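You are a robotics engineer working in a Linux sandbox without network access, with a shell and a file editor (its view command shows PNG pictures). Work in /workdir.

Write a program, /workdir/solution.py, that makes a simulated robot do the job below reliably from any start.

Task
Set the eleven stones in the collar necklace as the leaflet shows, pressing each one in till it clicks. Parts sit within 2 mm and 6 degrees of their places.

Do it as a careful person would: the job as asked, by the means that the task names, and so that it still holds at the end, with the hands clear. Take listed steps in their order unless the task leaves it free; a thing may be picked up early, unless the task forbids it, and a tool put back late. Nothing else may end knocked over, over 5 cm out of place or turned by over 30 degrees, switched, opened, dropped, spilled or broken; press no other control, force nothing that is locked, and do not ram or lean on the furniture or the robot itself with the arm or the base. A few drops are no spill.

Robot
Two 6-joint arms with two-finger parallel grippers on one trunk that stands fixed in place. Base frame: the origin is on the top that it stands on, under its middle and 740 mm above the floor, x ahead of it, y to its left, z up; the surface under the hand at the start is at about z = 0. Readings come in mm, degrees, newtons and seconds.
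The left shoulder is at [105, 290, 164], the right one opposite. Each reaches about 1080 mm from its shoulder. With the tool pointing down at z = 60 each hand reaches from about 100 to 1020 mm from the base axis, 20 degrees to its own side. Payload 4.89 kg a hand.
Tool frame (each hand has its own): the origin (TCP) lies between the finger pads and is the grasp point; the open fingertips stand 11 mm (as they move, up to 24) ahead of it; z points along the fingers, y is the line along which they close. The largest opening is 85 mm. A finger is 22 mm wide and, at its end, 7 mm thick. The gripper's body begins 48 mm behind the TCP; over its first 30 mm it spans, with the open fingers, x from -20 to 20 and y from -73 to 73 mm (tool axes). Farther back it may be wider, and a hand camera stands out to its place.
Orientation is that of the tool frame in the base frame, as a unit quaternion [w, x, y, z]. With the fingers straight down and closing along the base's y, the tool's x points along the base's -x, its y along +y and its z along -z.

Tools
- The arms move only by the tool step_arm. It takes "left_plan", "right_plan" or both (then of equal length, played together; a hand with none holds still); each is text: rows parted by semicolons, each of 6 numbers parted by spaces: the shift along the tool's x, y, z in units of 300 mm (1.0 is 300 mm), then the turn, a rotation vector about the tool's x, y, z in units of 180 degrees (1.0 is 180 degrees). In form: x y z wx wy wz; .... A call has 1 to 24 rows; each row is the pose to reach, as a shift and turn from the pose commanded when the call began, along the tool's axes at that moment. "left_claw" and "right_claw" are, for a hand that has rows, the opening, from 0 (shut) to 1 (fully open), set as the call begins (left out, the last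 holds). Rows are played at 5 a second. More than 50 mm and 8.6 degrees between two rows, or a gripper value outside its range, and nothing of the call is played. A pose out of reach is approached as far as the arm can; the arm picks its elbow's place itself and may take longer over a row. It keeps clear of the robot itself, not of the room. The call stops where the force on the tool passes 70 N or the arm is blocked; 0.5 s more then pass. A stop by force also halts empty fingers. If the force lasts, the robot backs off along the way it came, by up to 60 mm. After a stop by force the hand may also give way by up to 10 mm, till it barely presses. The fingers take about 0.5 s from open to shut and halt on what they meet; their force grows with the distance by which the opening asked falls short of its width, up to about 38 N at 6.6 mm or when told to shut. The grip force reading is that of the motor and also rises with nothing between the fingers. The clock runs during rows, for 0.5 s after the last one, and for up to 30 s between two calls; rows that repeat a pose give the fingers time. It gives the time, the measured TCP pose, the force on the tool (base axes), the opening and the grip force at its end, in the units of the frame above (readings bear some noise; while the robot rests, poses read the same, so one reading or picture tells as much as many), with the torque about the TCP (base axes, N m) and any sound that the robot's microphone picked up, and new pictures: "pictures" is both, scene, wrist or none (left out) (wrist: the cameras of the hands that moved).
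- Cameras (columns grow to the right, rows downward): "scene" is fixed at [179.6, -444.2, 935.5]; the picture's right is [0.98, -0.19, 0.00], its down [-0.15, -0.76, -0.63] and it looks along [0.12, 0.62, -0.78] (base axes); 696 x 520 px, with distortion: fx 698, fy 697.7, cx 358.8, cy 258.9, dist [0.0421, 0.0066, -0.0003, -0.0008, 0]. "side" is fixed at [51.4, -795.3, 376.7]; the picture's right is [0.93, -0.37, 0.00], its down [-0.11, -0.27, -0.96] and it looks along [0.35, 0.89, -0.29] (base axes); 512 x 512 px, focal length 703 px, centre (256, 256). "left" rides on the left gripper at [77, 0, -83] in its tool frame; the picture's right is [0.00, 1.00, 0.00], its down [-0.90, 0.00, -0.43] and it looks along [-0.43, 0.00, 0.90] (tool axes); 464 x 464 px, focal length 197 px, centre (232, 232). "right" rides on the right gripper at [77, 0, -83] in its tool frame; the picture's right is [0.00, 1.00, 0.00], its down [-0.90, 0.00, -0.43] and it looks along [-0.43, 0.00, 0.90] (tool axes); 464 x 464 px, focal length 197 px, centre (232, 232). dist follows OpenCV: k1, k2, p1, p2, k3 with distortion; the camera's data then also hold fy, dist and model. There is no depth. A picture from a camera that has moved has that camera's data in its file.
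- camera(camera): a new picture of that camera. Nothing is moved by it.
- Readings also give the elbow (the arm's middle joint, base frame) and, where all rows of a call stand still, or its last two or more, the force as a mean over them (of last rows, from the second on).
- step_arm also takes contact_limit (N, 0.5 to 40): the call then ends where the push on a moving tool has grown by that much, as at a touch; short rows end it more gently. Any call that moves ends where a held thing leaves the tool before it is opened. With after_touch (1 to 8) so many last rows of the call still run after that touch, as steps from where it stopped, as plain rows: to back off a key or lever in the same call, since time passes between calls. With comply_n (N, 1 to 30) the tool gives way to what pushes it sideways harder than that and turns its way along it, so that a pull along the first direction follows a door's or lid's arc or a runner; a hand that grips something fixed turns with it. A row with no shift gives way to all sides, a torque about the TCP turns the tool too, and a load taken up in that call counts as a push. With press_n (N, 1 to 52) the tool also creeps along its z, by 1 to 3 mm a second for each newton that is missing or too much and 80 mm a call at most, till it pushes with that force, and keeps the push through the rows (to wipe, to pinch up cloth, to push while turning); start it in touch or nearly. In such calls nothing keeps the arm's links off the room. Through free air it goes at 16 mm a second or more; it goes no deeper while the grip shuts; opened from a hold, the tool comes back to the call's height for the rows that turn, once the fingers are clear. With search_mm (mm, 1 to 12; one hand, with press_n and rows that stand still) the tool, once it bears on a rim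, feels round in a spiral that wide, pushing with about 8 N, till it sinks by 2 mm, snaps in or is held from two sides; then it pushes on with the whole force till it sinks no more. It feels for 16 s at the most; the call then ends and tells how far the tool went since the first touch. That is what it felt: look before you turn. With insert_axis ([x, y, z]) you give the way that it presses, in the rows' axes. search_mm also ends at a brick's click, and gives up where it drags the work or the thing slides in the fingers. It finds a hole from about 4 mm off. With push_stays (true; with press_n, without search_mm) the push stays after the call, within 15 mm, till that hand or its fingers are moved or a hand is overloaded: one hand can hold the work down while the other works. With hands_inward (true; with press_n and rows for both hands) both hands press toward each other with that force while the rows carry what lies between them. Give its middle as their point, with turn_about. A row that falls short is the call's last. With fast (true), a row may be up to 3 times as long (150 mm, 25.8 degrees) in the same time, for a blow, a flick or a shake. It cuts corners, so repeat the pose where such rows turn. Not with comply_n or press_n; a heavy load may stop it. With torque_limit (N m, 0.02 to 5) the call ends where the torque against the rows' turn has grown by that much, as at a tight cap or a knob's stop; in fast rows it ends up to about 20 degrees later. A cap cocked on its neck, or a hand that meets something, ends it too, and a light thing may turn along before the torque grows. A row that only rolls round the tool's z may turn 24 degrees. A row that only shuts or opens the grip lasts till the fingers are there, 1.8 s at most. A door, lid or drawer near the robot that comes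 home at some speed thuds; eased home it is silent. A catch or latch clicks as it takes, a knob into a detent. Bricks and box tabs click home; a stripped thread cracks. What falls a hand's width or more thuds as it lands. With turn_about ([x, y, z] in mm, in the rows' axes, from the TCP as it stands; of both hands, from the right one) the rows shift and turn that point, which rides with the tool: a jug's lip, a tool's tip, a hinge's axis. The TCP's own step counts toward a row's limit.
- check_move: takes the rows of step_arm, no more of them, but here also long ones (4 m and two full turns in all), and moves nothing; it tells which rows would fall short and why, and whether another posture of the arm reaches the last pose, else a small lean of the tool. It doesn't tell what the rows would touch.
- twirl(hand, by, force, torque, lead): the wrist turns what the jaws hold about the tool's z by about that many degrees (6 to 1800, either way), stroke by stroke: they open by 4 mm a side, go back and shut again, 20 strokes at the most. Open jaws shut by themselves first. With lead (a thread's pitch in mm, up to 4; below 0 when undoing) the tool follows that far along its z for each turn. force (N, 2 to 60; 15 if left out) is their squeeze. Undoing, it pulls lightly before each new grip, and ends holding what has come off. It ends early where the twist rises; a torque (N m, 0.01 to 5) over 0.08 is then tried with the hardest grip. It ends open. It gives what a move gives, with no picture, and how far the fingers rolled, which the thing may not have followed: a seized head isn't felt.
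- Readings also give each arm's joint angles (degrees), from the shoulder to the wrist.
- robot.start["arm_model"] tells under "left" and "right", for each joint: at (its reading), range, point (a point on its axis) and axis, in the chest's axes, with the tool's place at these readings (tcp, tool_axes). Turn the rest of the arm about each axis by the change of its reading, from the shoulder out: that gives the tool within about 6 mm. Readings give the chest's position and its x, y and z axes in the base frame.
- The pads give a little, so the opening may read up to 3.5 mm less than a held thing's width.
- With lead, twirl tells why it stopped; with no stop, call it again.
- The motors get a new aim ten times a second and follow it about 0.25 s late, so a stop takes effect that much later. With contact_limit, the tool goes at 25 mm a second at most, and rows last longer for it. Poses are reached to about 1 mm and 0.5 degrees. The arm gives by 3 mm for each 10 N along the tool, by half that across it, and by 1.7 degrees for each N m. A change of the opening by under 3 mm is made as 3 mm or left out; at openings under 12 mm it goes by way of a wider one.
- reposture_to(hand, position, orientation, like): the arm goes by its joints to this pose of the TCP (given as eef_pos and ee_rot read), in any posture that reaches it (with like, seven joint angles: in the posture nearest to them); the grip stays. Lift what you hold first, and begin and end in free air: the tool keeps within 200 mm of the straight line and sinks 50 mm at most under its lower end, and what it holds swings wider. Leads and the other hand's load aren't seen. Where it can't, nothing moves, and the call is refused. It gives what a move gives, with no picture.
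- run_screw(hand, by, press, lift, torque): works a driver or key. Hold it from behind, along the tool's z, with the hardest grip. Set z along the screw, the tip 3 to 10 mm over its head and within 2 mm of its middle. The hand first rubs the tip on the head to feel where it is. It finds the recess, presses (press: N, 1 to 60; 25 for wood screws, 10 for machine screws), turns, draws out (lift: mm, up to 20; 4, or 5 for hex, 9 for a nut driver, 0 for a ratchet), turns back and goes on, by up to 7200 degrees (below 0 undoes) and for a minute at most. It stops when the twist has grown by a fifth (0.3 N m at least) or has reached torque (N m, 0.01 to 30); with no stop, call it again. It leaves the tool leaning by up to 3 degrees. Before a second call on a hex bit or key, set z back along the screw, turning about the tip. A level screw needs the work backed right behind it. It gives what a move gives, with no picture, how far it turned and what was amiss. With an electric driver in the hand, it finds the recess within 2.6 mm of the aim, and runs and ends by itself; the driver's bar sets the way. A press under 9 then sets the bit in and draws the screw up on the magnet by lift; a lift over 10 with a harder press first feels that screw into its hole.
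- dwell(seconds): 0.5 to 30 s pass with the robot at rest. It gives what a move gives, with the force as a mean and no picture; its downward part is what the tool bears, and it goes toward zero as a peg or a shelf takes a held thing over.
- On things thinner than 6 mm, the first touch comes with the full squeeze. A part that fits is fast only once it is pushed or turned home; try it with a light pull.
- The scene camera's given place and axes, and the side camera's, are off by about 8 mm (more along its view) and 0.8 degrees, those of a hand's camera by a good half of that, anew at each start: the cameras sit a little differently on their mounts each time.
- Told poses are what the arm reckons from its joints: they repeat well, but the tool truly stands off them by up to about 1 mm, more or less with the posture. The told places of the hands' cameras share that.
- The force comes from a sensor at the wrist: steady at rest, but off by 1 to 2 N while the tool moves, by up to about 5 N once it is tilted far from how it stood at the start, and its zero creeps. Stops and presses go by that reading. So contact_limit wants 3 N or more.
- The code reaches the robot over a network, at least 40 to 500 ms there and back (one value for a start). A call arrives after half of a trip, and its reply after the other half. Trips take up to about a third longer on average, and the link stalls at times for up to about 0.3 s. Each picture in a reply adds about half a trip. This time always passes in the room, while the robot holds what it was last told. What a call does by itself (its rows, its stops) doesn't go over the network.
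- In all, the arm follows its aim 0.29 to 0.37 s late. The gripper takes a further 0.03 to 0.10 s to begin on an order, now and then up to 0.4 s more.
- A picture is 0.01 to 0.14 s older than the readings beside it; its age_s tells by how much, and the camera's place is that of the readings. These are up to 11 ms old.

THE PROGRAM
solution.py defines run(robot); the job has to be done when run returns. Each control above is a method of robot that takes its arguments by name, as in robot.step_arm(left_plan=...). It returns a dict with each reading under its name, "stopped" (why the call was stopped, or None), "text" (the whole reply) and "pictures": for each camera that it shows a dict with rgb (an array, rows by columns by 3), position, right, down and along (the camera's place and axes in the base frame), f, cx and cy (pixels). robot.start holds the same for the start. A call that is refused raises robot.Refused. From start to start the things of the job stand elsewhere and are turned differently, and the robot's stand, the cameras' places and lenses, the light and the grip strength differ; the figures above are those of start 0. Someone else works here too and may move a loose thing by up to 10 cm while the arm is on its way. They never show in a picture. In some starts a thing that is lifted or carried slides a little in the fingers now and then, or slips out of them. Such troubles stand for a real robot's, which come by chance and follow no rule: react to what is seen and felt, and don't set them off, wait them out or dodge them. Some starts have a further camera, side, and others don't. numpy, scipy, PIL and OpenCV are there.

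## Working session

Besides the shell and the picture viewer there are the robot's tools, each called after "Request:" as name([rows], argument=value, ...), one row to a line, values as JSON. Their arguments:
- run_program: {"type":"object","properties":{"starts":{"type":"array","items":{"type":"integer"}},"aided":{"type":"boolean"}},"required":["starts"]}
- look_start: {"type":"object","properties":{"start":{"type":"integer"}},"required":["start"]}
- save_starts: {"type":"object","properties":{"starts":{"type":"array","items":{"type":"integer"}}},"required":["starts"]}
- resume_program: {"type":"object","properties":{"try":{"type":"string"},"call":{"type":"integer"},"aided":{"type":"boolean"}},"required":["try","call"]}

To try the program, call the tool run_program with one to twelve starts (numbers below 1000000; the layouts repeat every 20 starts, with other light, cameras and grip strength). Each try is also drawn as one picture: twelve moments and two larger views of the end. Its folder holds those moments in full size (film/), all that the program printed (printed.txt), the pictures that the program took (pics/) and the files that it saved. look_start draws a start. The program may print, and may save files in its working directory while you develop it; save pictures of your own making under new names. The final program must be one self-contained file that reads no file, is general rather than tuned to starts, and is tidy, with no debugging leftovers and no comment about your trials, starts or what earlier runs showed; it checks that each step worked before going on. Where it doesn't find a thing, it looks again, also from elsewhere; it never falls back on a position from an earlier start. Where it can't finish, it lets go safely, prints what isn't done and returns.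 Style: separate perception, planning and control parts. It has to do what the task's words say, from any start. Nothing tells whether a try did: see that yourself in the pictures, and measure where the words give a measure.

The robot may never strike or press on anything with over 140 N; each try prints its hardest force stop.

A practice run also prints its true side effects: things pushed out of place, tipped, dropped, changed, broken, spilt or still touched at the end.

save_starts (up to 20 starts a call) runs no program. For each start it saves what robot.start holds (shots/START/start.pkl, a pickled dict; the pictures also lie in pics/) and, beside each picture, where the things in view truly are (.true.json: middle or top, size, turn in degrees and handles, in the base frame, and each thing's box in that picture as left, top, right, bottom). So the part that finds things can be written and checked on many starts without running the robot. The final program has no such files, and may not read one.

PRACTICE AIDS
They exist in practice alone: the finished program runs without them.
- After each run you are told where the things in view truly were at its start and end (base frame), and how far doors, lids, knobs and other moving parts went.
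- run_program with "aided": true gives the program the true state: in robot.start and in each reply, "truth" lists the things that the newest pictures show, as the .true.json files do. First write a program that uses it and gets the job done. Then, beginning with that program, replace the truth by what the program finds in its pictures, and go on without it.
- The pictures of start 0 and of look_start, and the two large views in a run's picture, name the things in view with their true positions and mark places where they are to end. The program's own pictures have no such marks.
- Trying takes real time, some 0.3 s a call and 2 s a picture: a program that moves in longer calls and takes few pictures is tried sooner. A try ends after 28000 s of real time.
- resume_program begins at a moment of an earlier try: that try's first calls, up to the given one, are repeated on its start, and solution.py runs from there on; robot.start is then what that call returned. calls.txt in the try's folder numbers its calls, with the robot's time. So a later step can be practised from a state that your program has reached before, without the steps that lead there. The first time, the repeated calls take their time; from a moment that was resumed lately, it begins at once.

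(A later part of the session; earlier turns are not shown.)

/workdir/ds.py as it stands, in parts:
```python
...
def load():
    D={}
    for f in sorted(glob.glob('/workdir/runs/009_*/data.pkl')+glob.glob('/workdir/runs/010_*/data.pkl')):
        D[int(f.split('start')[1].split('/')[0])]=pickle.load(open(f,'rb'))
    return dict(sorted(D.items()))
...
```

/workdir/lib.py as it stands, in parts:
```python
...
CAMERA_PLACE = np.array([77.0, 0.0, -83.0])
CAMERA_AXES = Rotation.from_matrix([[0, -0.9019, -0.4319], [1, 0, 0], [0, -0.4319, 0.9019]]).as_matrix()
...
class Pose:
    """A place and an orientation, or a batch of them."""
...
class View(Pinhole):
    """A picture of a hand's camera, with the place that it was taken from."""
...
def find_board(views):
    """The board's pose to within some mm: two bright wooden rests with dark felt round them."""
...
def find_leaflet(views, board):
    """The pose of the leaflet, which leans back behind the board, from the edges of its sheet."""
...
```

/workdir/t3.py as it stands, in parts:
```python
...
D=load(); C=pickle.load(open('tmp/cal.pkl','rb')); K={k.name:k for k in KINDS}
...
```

```bash
cd /workdir && cat runs/005_start0/printed.txt | cut -c1-330 | head -90; python3 - <<'E'
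import json
d=json.load(open('shots/9/pics/000_scene.true.json'))
print(d.keys())
for t in d['things']: print(t)
E
```

```text
touch85 t 10.1 pos [380.3, -330.0, 10.9] err [0. 0. 0.] [0. 0. 0.] F [0.3, -0.5, 1.6] w 85.1 g 0.1 stop stopped in row 17 (right hand): the force on the tool changed by as much as was asked; the commanded pose now lies on the row's line, as far along as the tool got J [-8.0, 0.4, 0.0, 148.7, 149.0, 90.0, -8.1]
      {'stopped in row 17 (right hand)': "the force on the tool changed by as much as was asked; the commanded pose now lies on the row's line, as far along as the tool got"} []
touch55 t 15.0 pos [379.6, -329.8, 20.0] err [0. 0. 0.] [0. 0. 0.] F [-0.2, -0.1, 1.0] w 55.3 g 0.1 stop stopped in row 13 (right hand): the force on the tool changed by as much as was asked; the commanded pose now lies on the row's line, as far along as the tool got J [-8.0, -1.7, 0.0, 148.2, 146.5, 90.0, -8.1]
touch40 t 19.7 pos [380.2, -329.8, 22.5] err [0. 0. 0.] [0. 0. 0.] F [0.1, -0.2, 1.1] w 40.0 g 0.0 stop stopped in row 11 (right hand): the force on the tool changed by as much as was asked; the commanded pose now lies on the row's line, as far along as the tool got J [-8.0, -2.1, 0.0, 147.9, 145.7, 90.0, -8.1]
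touch25 t 24.3 pos [380.5, -329.8, 23.9] err [0. 0. 0.] [0. 0. 0.] F [0.5, 0.1, 1.1] w 24.8 g 0.0 stop stopped in row 11 (right hand): the force on the tool changed by as much as was asked; the commanded pose now lies on the row's line, as far along as the tool got J [-8.0, -2.4, 0.0, 147.8, 145.3, 90.0, -8.1]
touch0 t 28.8 pos [379.6, -330.7, 23.8] err [0. 0. 0.] [0. 0. 0.] F [0.0, -0.2, 1.1] w 0.0 g 31.1 stop stopped in row 10 (right hand): the force on the tool changed by as much as was asked; the commanded pose now lies on the row's line, as far along as the tool got J [-8.2, -2.6, 0.0, 148.0, 145.4, 90.0, -8.2]
shut t 35.6 pos [318.2, -273.4, 30.9] err [-0.8  0.6  0.4] [ 0.   -0.11  0.  ] F [0.2, -0.1, 0.9] w 22.0 g 37.8 stop None J [2.7, -10.3, 0.0, 152.5, 142.2, 90.0, 2.7]
above t 41.3 pos [315.9, 94.8, 53.2] err [-0.7   0.15  0.2 ] [-0.03 -0.25 -0.24] F [0.1, -0.2, 0.6] w 22.0 g 37.9 stop None J [50.2, 22.9, 0.0, 108.7, 131.8, 90.2, 9.9]
z50 t 42.7 pos [316.0, 95.1, 50.0] err [-0.6   0.45  0.  ] [-0.03 -0.25 -0.24] F [0.1, 0.3, 0.6] w 22.0 g 38.7 stop None J [50.2, 23.3, 0.0, 108.8, 132.3, 90.2, 9.9]
      {'left_mean force': [-0.14, 0.05, 0.0], 'right_mean force': [0.24, 0.11, 0.38]} []
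z48 t 44.2 pos [315.9, 95.0, 48.1] err [-0.7   0.35  0.1 ] [-0.03 -0.25 -0.24] F [0.4, 0.1, 0.6] w 22.0 g 37.6 stop None J [50.2, 23.4, 0.0, 108.9, 132.5, 90.2, 9.9]
      {'left_mean force': [-0.14, 0.09, 0.0], 'right_mean force': [0.48, 0.11, 0.7]} []
z47 t 45.7 pos [316.2, 94.8, 47.0] err [-0.4   0.15  0.  ] [-0.03 -0.25 -0.24] F [0.4, 0.1, 0.4] w 22.0 g 37.9 stop None J [50.2, 23.5, 0.0, 109.0, 132.7, 90.2, 9.9]
      {'left_mean force': [-0.18, 0.07, 0.02], 'right_mean force': [0.38, -0.07, 0.55]} []
z46 t 47.1 pos [316.2, 94.9, 46.0] err [-0.4   0.25  0.  ] [-0.03 -0.25 -0.24] F [0.1, -0.2, 0.9] w 22.0 g 37.8 stop None J [50.2, 23.6, 0.0, 109.0, 132.8, 90.3, 9.9]
      {'left_mean force': [-0.18, 0.07, 0.0], 'right_mean force': [0.39, -0.19, 0.89]} []
z45 t 48.6 pos [316.3, 94.9, 45.9] err [-0.3   0.25  0.9 ] [-0.03 -0.25 -0.24] F [0.5, -0.3, 3.3] w 22.0 g 37.6 stop None J [50.2, 23.6, 0.0, 109.0, 132.9, 90.3, 9.9]
      {'left_mean force': [-0.16, 0.08, 0.0], 'right_mean force': [0.19, -0.36, 3.22]} []
z44 t 50.1 pos [316.4, 95.0, 45.9] err [-0.2   0.35  1.9 ] [-0.03 -0.25 -0.24] F [0.0, -0.5, 5.5] w 22.0 g 37.8 stop None J [50.2, 23.7, 0.0, 109.0, 132.9, 90.3, 9.9]
      {'left_mean force': [-0.2, 0.09, -0.03], 'right_mean force': [-0.16, -0.9, 5.83]} []
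z43 t 51.6 pos [316.4, 95.0, 45.8] err [-0.2   0.35  2.8 ] [-0.03 -0.25 -0.24] F [-1.3, -1.6, 8.5] w 22.0 g 37.3 stop None J [50.2, 23.7, 0.0, 109.0, 132.8, 90.3, 9.9]
      {'left_mean force': [-0.24, 0.08, 0.02], 'right_mean force': [-0.97, -1.63, 8.39]} []
z42 t 53.0 pos [316.4, 95.0, 45.8] err [-0.2   0.35  3.8 ] [-0.03 -0.25 -0.24] F [-1.5, -2.3, 10.8] w 22.0 g 38.0 stop None J [50.2, 23.7, 0.0, 109.0, 132.9, 90.3, 9.9]
      {'left_mean force': [-0.21, 0.08, 0.0], 'right_mean force': [-1.42, -2.34, 10.82]} []
z41 t 54.5 pos [316.5, 95.0, 45.7] err [-0.1   0.35  4.7 ] [-0.03 -0.25 -0.24] F [-1.8, -2.9, 13.2] w 22.0 g 38.0 stop None J [50.2, 23.7, 0.0, 109.0, 132.9, 90.3, 9.9]
      {'left_mean force': [-0.21, 0.1, 0.0], 'right_mean force': [-1.84, -2.93, 13.22]} []
z40 t 56.0 pos [316.5, 95.1, 45.7] err [-0.1   0.45  5.7 ] [-0.1  -0.4  -0.24] F [-2.2, -3.5, 15.9] w 22.0 g 37.8 stop None J [50.2, 23.7, 0.0, 109.0, 132.9, 90.3, 9.9]
      {'left_mean force': [-0.2, 0.08, 0.02], 'right_mean force': [-2.2, -3.44, 15.15]} []
z39 t 57.4 pos [316.6, 95.1, 45.7] err [0.   0.45 6.7 ] [-0.1  -0.4  -0.24] F [-2.1, -3.7, 15.7] w 22.0 g 37.8 stop None J [50.2, 23.7, 0.0, 109.0, 132.9, 90.3, 9.9]
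      {'left_mean force': [-0.2, 0.12, -0.01], 'right_mean force': [-2.21, -3.49, 15.68]} []
z38 t 58.9 pos [316.6, 95.1, 45.6] err [0.   0.45 7.6 ] [-0.03 -0.25 -0.24] F [-2.5, -4.3, 17.8] w 22.0 g 37.5 stop None J [50.2, 23.7, 0.0, 109.0, 132.9, 90.3, 9.9]
      {'left_mean force': [-0.21, 0.15, -0.02], 'right_mean force': [-2.63, -4.17, 18.12]} []
z37 t 60.4 pos [316.6, 94.7, 44.8] err [0.   0.05 7.8 ] [-0.1  -0.4  -0.24] F [-3.2, -5.1, 18.5] w 22.0 g 37.4 stop None J [50.2, 23.8, 0.0, 109.1, 133.0, 90.3, 9.9]
      {'left_mean force': [-0.25, 0.13, -0.02], 'right_mean force': [-3.21, -5.08, 18.5], 'heard': 'snap'} []
z36 t 61.9 pos [316.6, 94.7, 44.8] err [0.   0.05 8.8 ] [-0.1  -0.4  -0.24] F [-3.1, -4.9, 20.5] w 22.0 g 37.9 stop None J [50.2, 23.8, 0.0, 109.1, 133.1, 90.3, 9.9]
      {'left_mean force': [-0.21, 0.14, -0.1], 'right_mean force': [-3.27, -4.82, 20.49]} []
   truth [317.0, 95.0, 23.0] 0 [14.0, 31.0]
open t 63.8 pos [316.7, 94.7, 44.7] err [ 0.1   0.05 -0.3 ] [ 0.11  0.04 -0.13] F [0.3, -0.2, 0.1] w 30.4 g 0.2 stop None J [50.0, 23.8, 0.0, 109.0, 132.8, 89.9, 9.7]
   truth [317.0, 95.0, 23.0] 0 [14.0, 31.0]
shut t 73.3 pos [221.1, -224.7, 30.1] err [ 0.1  0.3 -0.4] [ 0.   -0.11  0.11] F [0.1, -0.4, 1.0] w 19.6 g 38.0 stop None J [18.5, -20.6, 0.0, 158.2, 137.7, 90.0, 18.4]
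above t 78.2 pos [343.8, -37.5, 52.9] err [-0.3  -0.15 -0.1 ] [-0.13 -0.09  0.02] F [0.3, 0.0, 1.0] w 19.6 g 37.9 stop None J [37.2, 11.9, 0.0, 124.6, 136.6, 90.2, 55.6]
search t 85.3 pos [343.3, -40.5, 44.0] err [0. 0. 0.] [0. 0. 0.] F [0.2, 0.9, 2.1] w 19.6 g 37.6 stop stopped in row 3 (right hand): it sank and bears again, or is held from two sides; the commanded pose is now the measured one J [36.4, 12.4, 0.0, 126.1, 139.2, 89.3, 54.7]
      {'left_mean force': [-0.15, -0.03, -0.22], 'right_mean force': [-0.85, -0.49, 8.25], 'the right tool went since the first touch': [-0.1, -2.8, -1.2], 'heard': 'snap', 'stopped in row 3 (right hand)': 'it sank and bears again, or is held from two sides; the commanded pose is now the measured one'} []
   truth [343.0, -40.0, 22.0] 0 [14.0, 31.0]
open t 87.2 pos [343.3, -40.4, 44.0] err [0.  0.1 0. ] [0.36 0.06 0.13] F [0.3, 0.5, 0.6] w 29.5 g 0.0 stop None J [36.6, 12.6, 0.0, 125.8, 138.6, 89.6, 54.9]
   truth [343.0, -40.0, 22.0] 0 [14.0, 31.0]
shut t 95.5 pos [207.0, 30.6, 30.7] err [ 0.  -0.4  0.2] [ 0.23  0.   -0.23] F [0.2, 0.0, 1.1] w 17.6 g 38.0 stop None J [55.4, 14.3, 0.0, 126.3, 140.8, 89.9, 55.6]
above t 100.1 pos [370.1, -42.6, 53.4] err [-0.05 -0.75  0.4 ] [ 0.23  0.   -0.14] F [0.5, 0.3, 0.8] w 17.6 g 37.6 stop None J [34.6, 13.3, 0.0, 122.8, 136.2, 89.8, 32.6]
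touch t 102.5 pos [370.1, -42.4, 48.4] err [0. 0. 0.] [0. 0. 0.] F [0.2, -0.3, 0.9] w 17.6 g 37.6 stop stopped in row 8 (right hand): the force on the tool changed by as much as was asked; the commanded pose now lies on the row's line, as far along as the tool got J [34.6, 13.9, 0.0, 123.0, 136.9, 89.8, 32.6]
      {'stopped in row 8 (right hand)': "the force on the tool changed by as much as was asked; the commanded pose now lies on the row's line, as far along as the tool got"} []
press t 105.4 pos [370.8, -42.9, 44.1] err [0. 0. 0.] [0. 0. 0.] F [-4.8, -9.0, 31.3] w 17.6 g 37.6 stop None J [34.7, 14.4, 0.0, 123.3, 137.8, 90.1, 32.7]
      {'left_mean force': [-0.06, -0.01, -0.23], 'right_mean force': [-3.84, -7.83, 25.29], 'heard': 'snap'} []
   truth [371.0, -43.0, 22.0] 0 [14.0, 30.0]
open t 108.1 pos [369.8, -41.7, 35.7] err [-1.   1.2 -8.4] [ 0.   -0.11 -0.14] F [-0.4, -1.2, 5.7] w 27.5 g 0.0 stop None J [34.8, 15.4, 0.0, 123.6, 139.1, 90.1, 32.8]
   truth [371.0, -43.0, 22.0] 0 [14.0, 30.0]
shut t 116.8 pos [262.6, 80.1, 36.1] err [-0.4  1.1 -6.4] [ 0.23 -0.11  0.11] F [-1.2, -0.1, 10.9] w 15.7 g 37.4 stop None J [53.5, 20.8, 0.0, 115.5, 136.4, 90.0, 53.4]
above t 121.6 pos [392.3, -36.8, 42.2] err [ -0.7    0.95 -10.8 ] [0.11 0.02 0.2 ] F [0.6, 0.1, 0.6] w 15.7 g 37.9 stop None J [33.7, 16.7, 0.0, 120.4, 137.0, 89.9, 12.4]
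touch t 123.1 pos [392.3, -36.8, 42.2] err [0. 0. 0.] [0. 0. 0.] F [0.2, 0.1, 0.8] w 15.7 g 37.7 stop stopped in row 3 (right hand): the force on the tool changed by as much as was asked; the commanded pose now lies on the row's line, as far along as the tool got J [33.7, 16.7, 0.0, 120.4, 137.0, 89.9, 12.4]
      {'stopped in row 3 (right hand)': "the force on the tool changed by as much as was asked; the commanded pose now lies on the row's line, as far along as the tool got"} []
search t 140.5 pos [393.7, -39.7, 42.1] err [0. 0. 0.] [0. 0. 0.] F [-0.8, 2.2, 8.1] w 15.7 g 37.7 stop None J [33.1, 16.5, 0.0, 120.8, 137.4, 89.5, 12.2]
      {'left_mean force': [-0.09, 0.02, -0.25], 'right_mean force': [0.15, -0.63, 8.36], 'the right tool went since the first touch': [1.2, -2.7, -0.2]} []
   truth [395.0, -39.0, 26.0] 1 [18.0, 34.0]
open t 142.8 pos [393.7, -40.6, 39.4] err [ 0.  -0.9 -2.7] [0.07 0.25 0.31] F [0.2, 0.3, 0.4] w 26.5 g 0.1 stop None J [33.2, 16.8, 0.0, 120.7, 137.4, 89.9, 11.8]
   truth [394.0, -38.0, 23.0] 0 [15.0, 31.0]
dict_keys(['time_s', 'things'])
{'name': 'carnelian stone', 'centre': [317.0, 240.0, 9.0], 'size': [28.0, 28.0, 18.0], 'yaw': 144.0, 'tilt': 0, 'foot_top_z': [0.0, 18.0], 'box': [284, 150, 299, 162]}
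{'name': 'turquoise stone', 'centre': [391.0, -317.0, 21.0], 'size': [24.0, 24.0, 17.0], 'yaw': 12.0, 'tilt': 0, 'foot_top_z': [12.0, 29.0], 'box': [447, 361, 466, 379]}
{'name': 'turquoise stone', 'centre': [283.0, -139.0, 21.0], 'size': [24.0, 24.0, 17.0], 'yaw': -102.0, 'tilt': 0, 'foot_top_z': [12.0, 29.0], 'box': [331, 289, 347, 304]}
{'name': 'moonstone stone', 'centre': [188.0, 84.0, 8.0], 'size': [22.0, 22.0, 17.0], 'yaw': -99.0, 'tilt': 0, 'foot_top_z': [0.0, 17.0], 'box': [238, 216, 251, 228]}
{'name': 'moonstone stone', 'centre': [465.0, -276.0, 20.0], 'size': [22.0, 22.0, 17.0], 'yaw': -86.0, 'tilt': 0, 'foot_top_z': [12.0, 29.0], 'box': [481, 324, 497, 339]}
{'name': 'lapis stone', 'centre': [474.0, -327.0, 10.0], 'size': [20.0, 20.0, 16.0], 'yaw': 33.0, 'tilt': 48, 'foot_top_z': [-6.0, 26.0], 'box': [504, 354, 519, 370]}
{'name': 'lapis stone', 'centre': [206.0, 24.0, 8.0], 'size': [20.0, 20.0, 16.0], 'yaw': 9.0, 'tilt': 180, 'foot_top_z': [0.0, 16.0], 'box': [258, 237, 270, 248]}
{'name': 'amber stone', 'centre': [353.0, 187.0, 20.0], 'size': [18.0, 18.0, 16.0], 'yaw': 140.0, 'tilt': 0, 'foot_top_z': [12.0, 28.0], 'box': [312, 158, 322, 168]}
{'name': 'amber stone', 'centre': [252.0, -38.0, 20.0], 'size': [18.0, 18.0, 16.0], 'yaw': 173.0, 'tilt': 180, 'foot_top_z': [12.0, 28.0], 'box': [294, 251, 305, 262]}
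{'name': 'jade stone', 'centre': [499.0, -160.0, 8.0], 'size': [16.0, 16.0, 16.0], 'yaw': 128.0, 'tilt': 154, 'foot_top_z': [-4.0, 20.0], 'box': [465, 269, 476, 281]}
{'name': 'jade stone', 'centre': [422.0, 219.0, 8.0], 'size': [16.0, 16.0, 16.0], 'yaw': -171.0, 'tilt': 0, 'foot_top_z': [0.0, 16.0], 'box': [341, 147, 349, 155]}
{'name': 'collar necklace leaflet', 'centre': [603.0, -45.0, 133.0], 'size': [420.0, 193.0, 265.0], 'yaw': -90.0, 'tilt': 0, 'foot_top_z': [0.0, 265.0], 'box': [394, 105, 656, 321]}
{'name': 'setting board', 'centre': [355.0, -65.0, 10.0], 'size': [510.0, 240.0, 19.0], 'yaw': -90.0, 'tilt': 0, 'foot_top_z': [0.0, 19.0], 'box': [257, 154, 507, 415]}
{'name': 'collar necklace', 'centre': [357.0, -65.0, 16.0], 'size': [180.0, 172.0, 8.0], 'yaw': -90.0, 'tilt': 0, 'foot_top_z': [12.0, 20.0], 'box': [314, 215, 422, 296]}
```

```bash
cd /workdir && cat t1.py t7.py; python3 - <<'E'
from t3 import *
for k,d in D.items():
    V=[(v,lib.View(v['pic'],v['pos'],v['width'],Pose(CAMERA_PLACE,CAMERA_AXES))) for v in d['views'] if v['cam']!='scene']
    P=[w for v,w in V if v['tag']=='park']
    b=find_board(P); l=find_leaflet(P,b)
    L=Pose(*C[k]['leaf']); t=[t for t in d['truth'] if 'leaflet' in t['name']][0]
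    print(k,b.p-C[k]['B']['left'][0],round(b.yaw,1),'park leaf',l.p-[t['centre'][0]-92,t['centre'][1],0],round(l.yaw,1),'full',L.p-[t['centre'][0]-92,t['centre'][1],0],round(L.yaw,1),t['yaw'], L.p-C[k]['B']['left'][0])
E
```

```text
import build; build.build(['src/00_head.py','src/10_views.py','src/20_planning.py'],'lib.py')
import lib; from lib import *
from ds import *
import time
np.set_printoptions(precision=2,suppress=True,linewidth=200)
D=load(); NOM=Pose(CAMERA_PLACE,CAMERA_AXES); out={}
for k,d in D.items():
    t0=time.time()
    V=[(v,View(v['pic'],v['pos'],v['width'],NOM)) for v in d['views'] if v['cam']!='scene']
    b=find_board([w for v,w in V if v['tag']=='park'])
    T=d['truth']; tb=[t for t in T if 'board' in t['name']][0]['centre']; l=[t for t in T if 'leaflet' in t['name']][0]
    s='%2d %s %.0f'%(k,b.p[:2]-tb[:2],b.yaw); M={}; B={}
    for h in SIDE:
        m,bb=calibrate([w for v,w in V if v['tag']=='survey' and v['hand']==h],b); M[h]=m; B[h]=bb
        for v,w in V:
            if v['hand']==h: w.set_mount(m)
        s+=' | n%d %.2f %.1f m%s b%s %.2f'%(*lib.DBG[:3],lib.DBG[3][:3].round(1),bb.p-[*tb[:2],0],bb.yaw)
    t1=time.time()
    lf=find_leaflet([w for v,w in V if v['tag'] in('park','survey')],bb)
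    print(s,'| leaf',(lf.p[:2]-l['centre'][:2]).round(0),round(np.degrees(np.arctan2(-lf.R[0,1],lf.R[1,1]))-l['yaw']-90,1),'%.1f %.1f'%(t1-t0,time.time()-t1))
    out[k]=dict(M={h:(m.p,m.R) for h,m in M.items()},B={h:(m.p,m.R) for h,m in B.items()},leaf=(lf.p,lf.R))
pickle.dump(out,open('tmp/cal.pkl','wb'))
from t3 import *
out={}
for k,d in D.items():
    sc,V=prep(k); ST=[t for t in d['truth'] if 'stone' in t['name']]
    sc.stones=[Stone(K[t['name'].split()[0]],np.array(t['centre']),UP) for t in ST]
    for i,t in enumerate(ST):
        W=[w for v,w in V if v['tag']=='stone%d'%i]
        if t['tilt']>3:
            st=fit_stone(W,np.array(t['centre']),[sc.stones[i].kind],sc.others(sc.stones[i])); sc.stones[i]=st
    out[k]=sc
pickle.dump(out,open('tmp/scenes.pkl','wb'))
0 [4.4 1.2 0.5] 0.0 park leaf [0. 8. 0.] 0.0 full [ 0.1 -0.7  0.3] 0.0 -90.0 [182.5  48.5   0.8]
1 [ 4.6 -6.7 -0.1] 0.0 park leaf [ -0.4 -12.    0. ] 5.2 full [-5.1 -8.4  0.3] 4.9 -85.0 [162.4  51.    0.2]
2 [1.  1.  0.3] 0.0 park leaf [-3.  4.  0.] -3.6 full [0.1 4.7 0.4] -3.1 -94.0 [156.1 -30.3   0.7]
3 [ 0.4  1.  -0.3] 0.0 park leaf [-1.  4.  0.] -2.0 full [ 1.6  2.7 -0. ] -1.6 -92.0 [158.  -58.2  -0.3]
5 [1.1 1.2 0.2] 0.0 park leaf [-4.5 -3.   0. ] 2.8 full [ 0.9 -3.5  0.6] 2.8 -87.0 [174.   62.6   0.8]
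7 [ 0.9  0.9 -0.6] 0.0 park leaf [-4.3  4.   0. ] -2.8 full [ 1.1  3.1 -0.4] -1.9 -92.0 [173.  44.  -1.]
8 [2.  1.4 0.4] 0.0 park leaf [-7.5 -5.   0. ] 2.0 full [-3.  -3.7  0.4] 2.5 -88.0 [171.1  44.7   0.8]
9 [ 1.1  8.1 -0.3] 0.0 park leaf [-1.1  3.   0. ] 0.4 full [-0.6  0.3 -0.5] 0.1 -90.0 [155.5  19.4  -0.8]
10 [-10.9  -3.    0.2] 0.0 park leaf [-9. -7.  0.] 0.0 full [ 0.6 -0.1 -0.1] -0.3 -90.0 [161.7  33.8   0. ]
12 [-3.6  5.2 -0.6] 0.0 park leaf [-13.5   2.    0. ] -2.4 full [1.7 5.1 0.1] -2.4 -92.0 [157.1  20.2  -0.4]
13 [-3.7 -7.  -0.8] 0.0 park leaf [ -6.8 -11.    0. ] 4.8 full [ 1.3 -5.8 -0.2] 4.4 -86.0 [160.6   8.2  -0.9]
14 [1.3 0.7 0. ] 0.0 park leaf [-2.6 -1.   0. ] -1.2 full [-0.4  2.3  0.1] -0.8 -91.0 [165.9  46.    0.2]
15 [5.5 4.5 0.6] 0.0 park leaf [-1.3  8.   0. ] -3.2 full [ 0.4  5.1 -0.2] -2.8 -93.0 [165.8 -48.4   0.4]
16 [ 3.8 -3.1 -0. ] 0.0 park leaf [ -3. -10.   0.] 1.2 full [ 1.6 -2.9  0.2] 1.6 -88.0 [164.4 -22.    0.2]
19 [0.7 4.5 0.1] 0.0 park leaf [-2.2  5.   0. ] -2.8 full [0.5 4.1 0.3] -2.8 -93.0 [164.1 -10.3   0.5]
37 [ 4.2  4.5 -0.4] 0.0 park leaf [ 2.9 13.   0. ] -5.6 full [1.  6.1 0.1] -4.8 -95.0 [163.1  67.6  -0.3]
```

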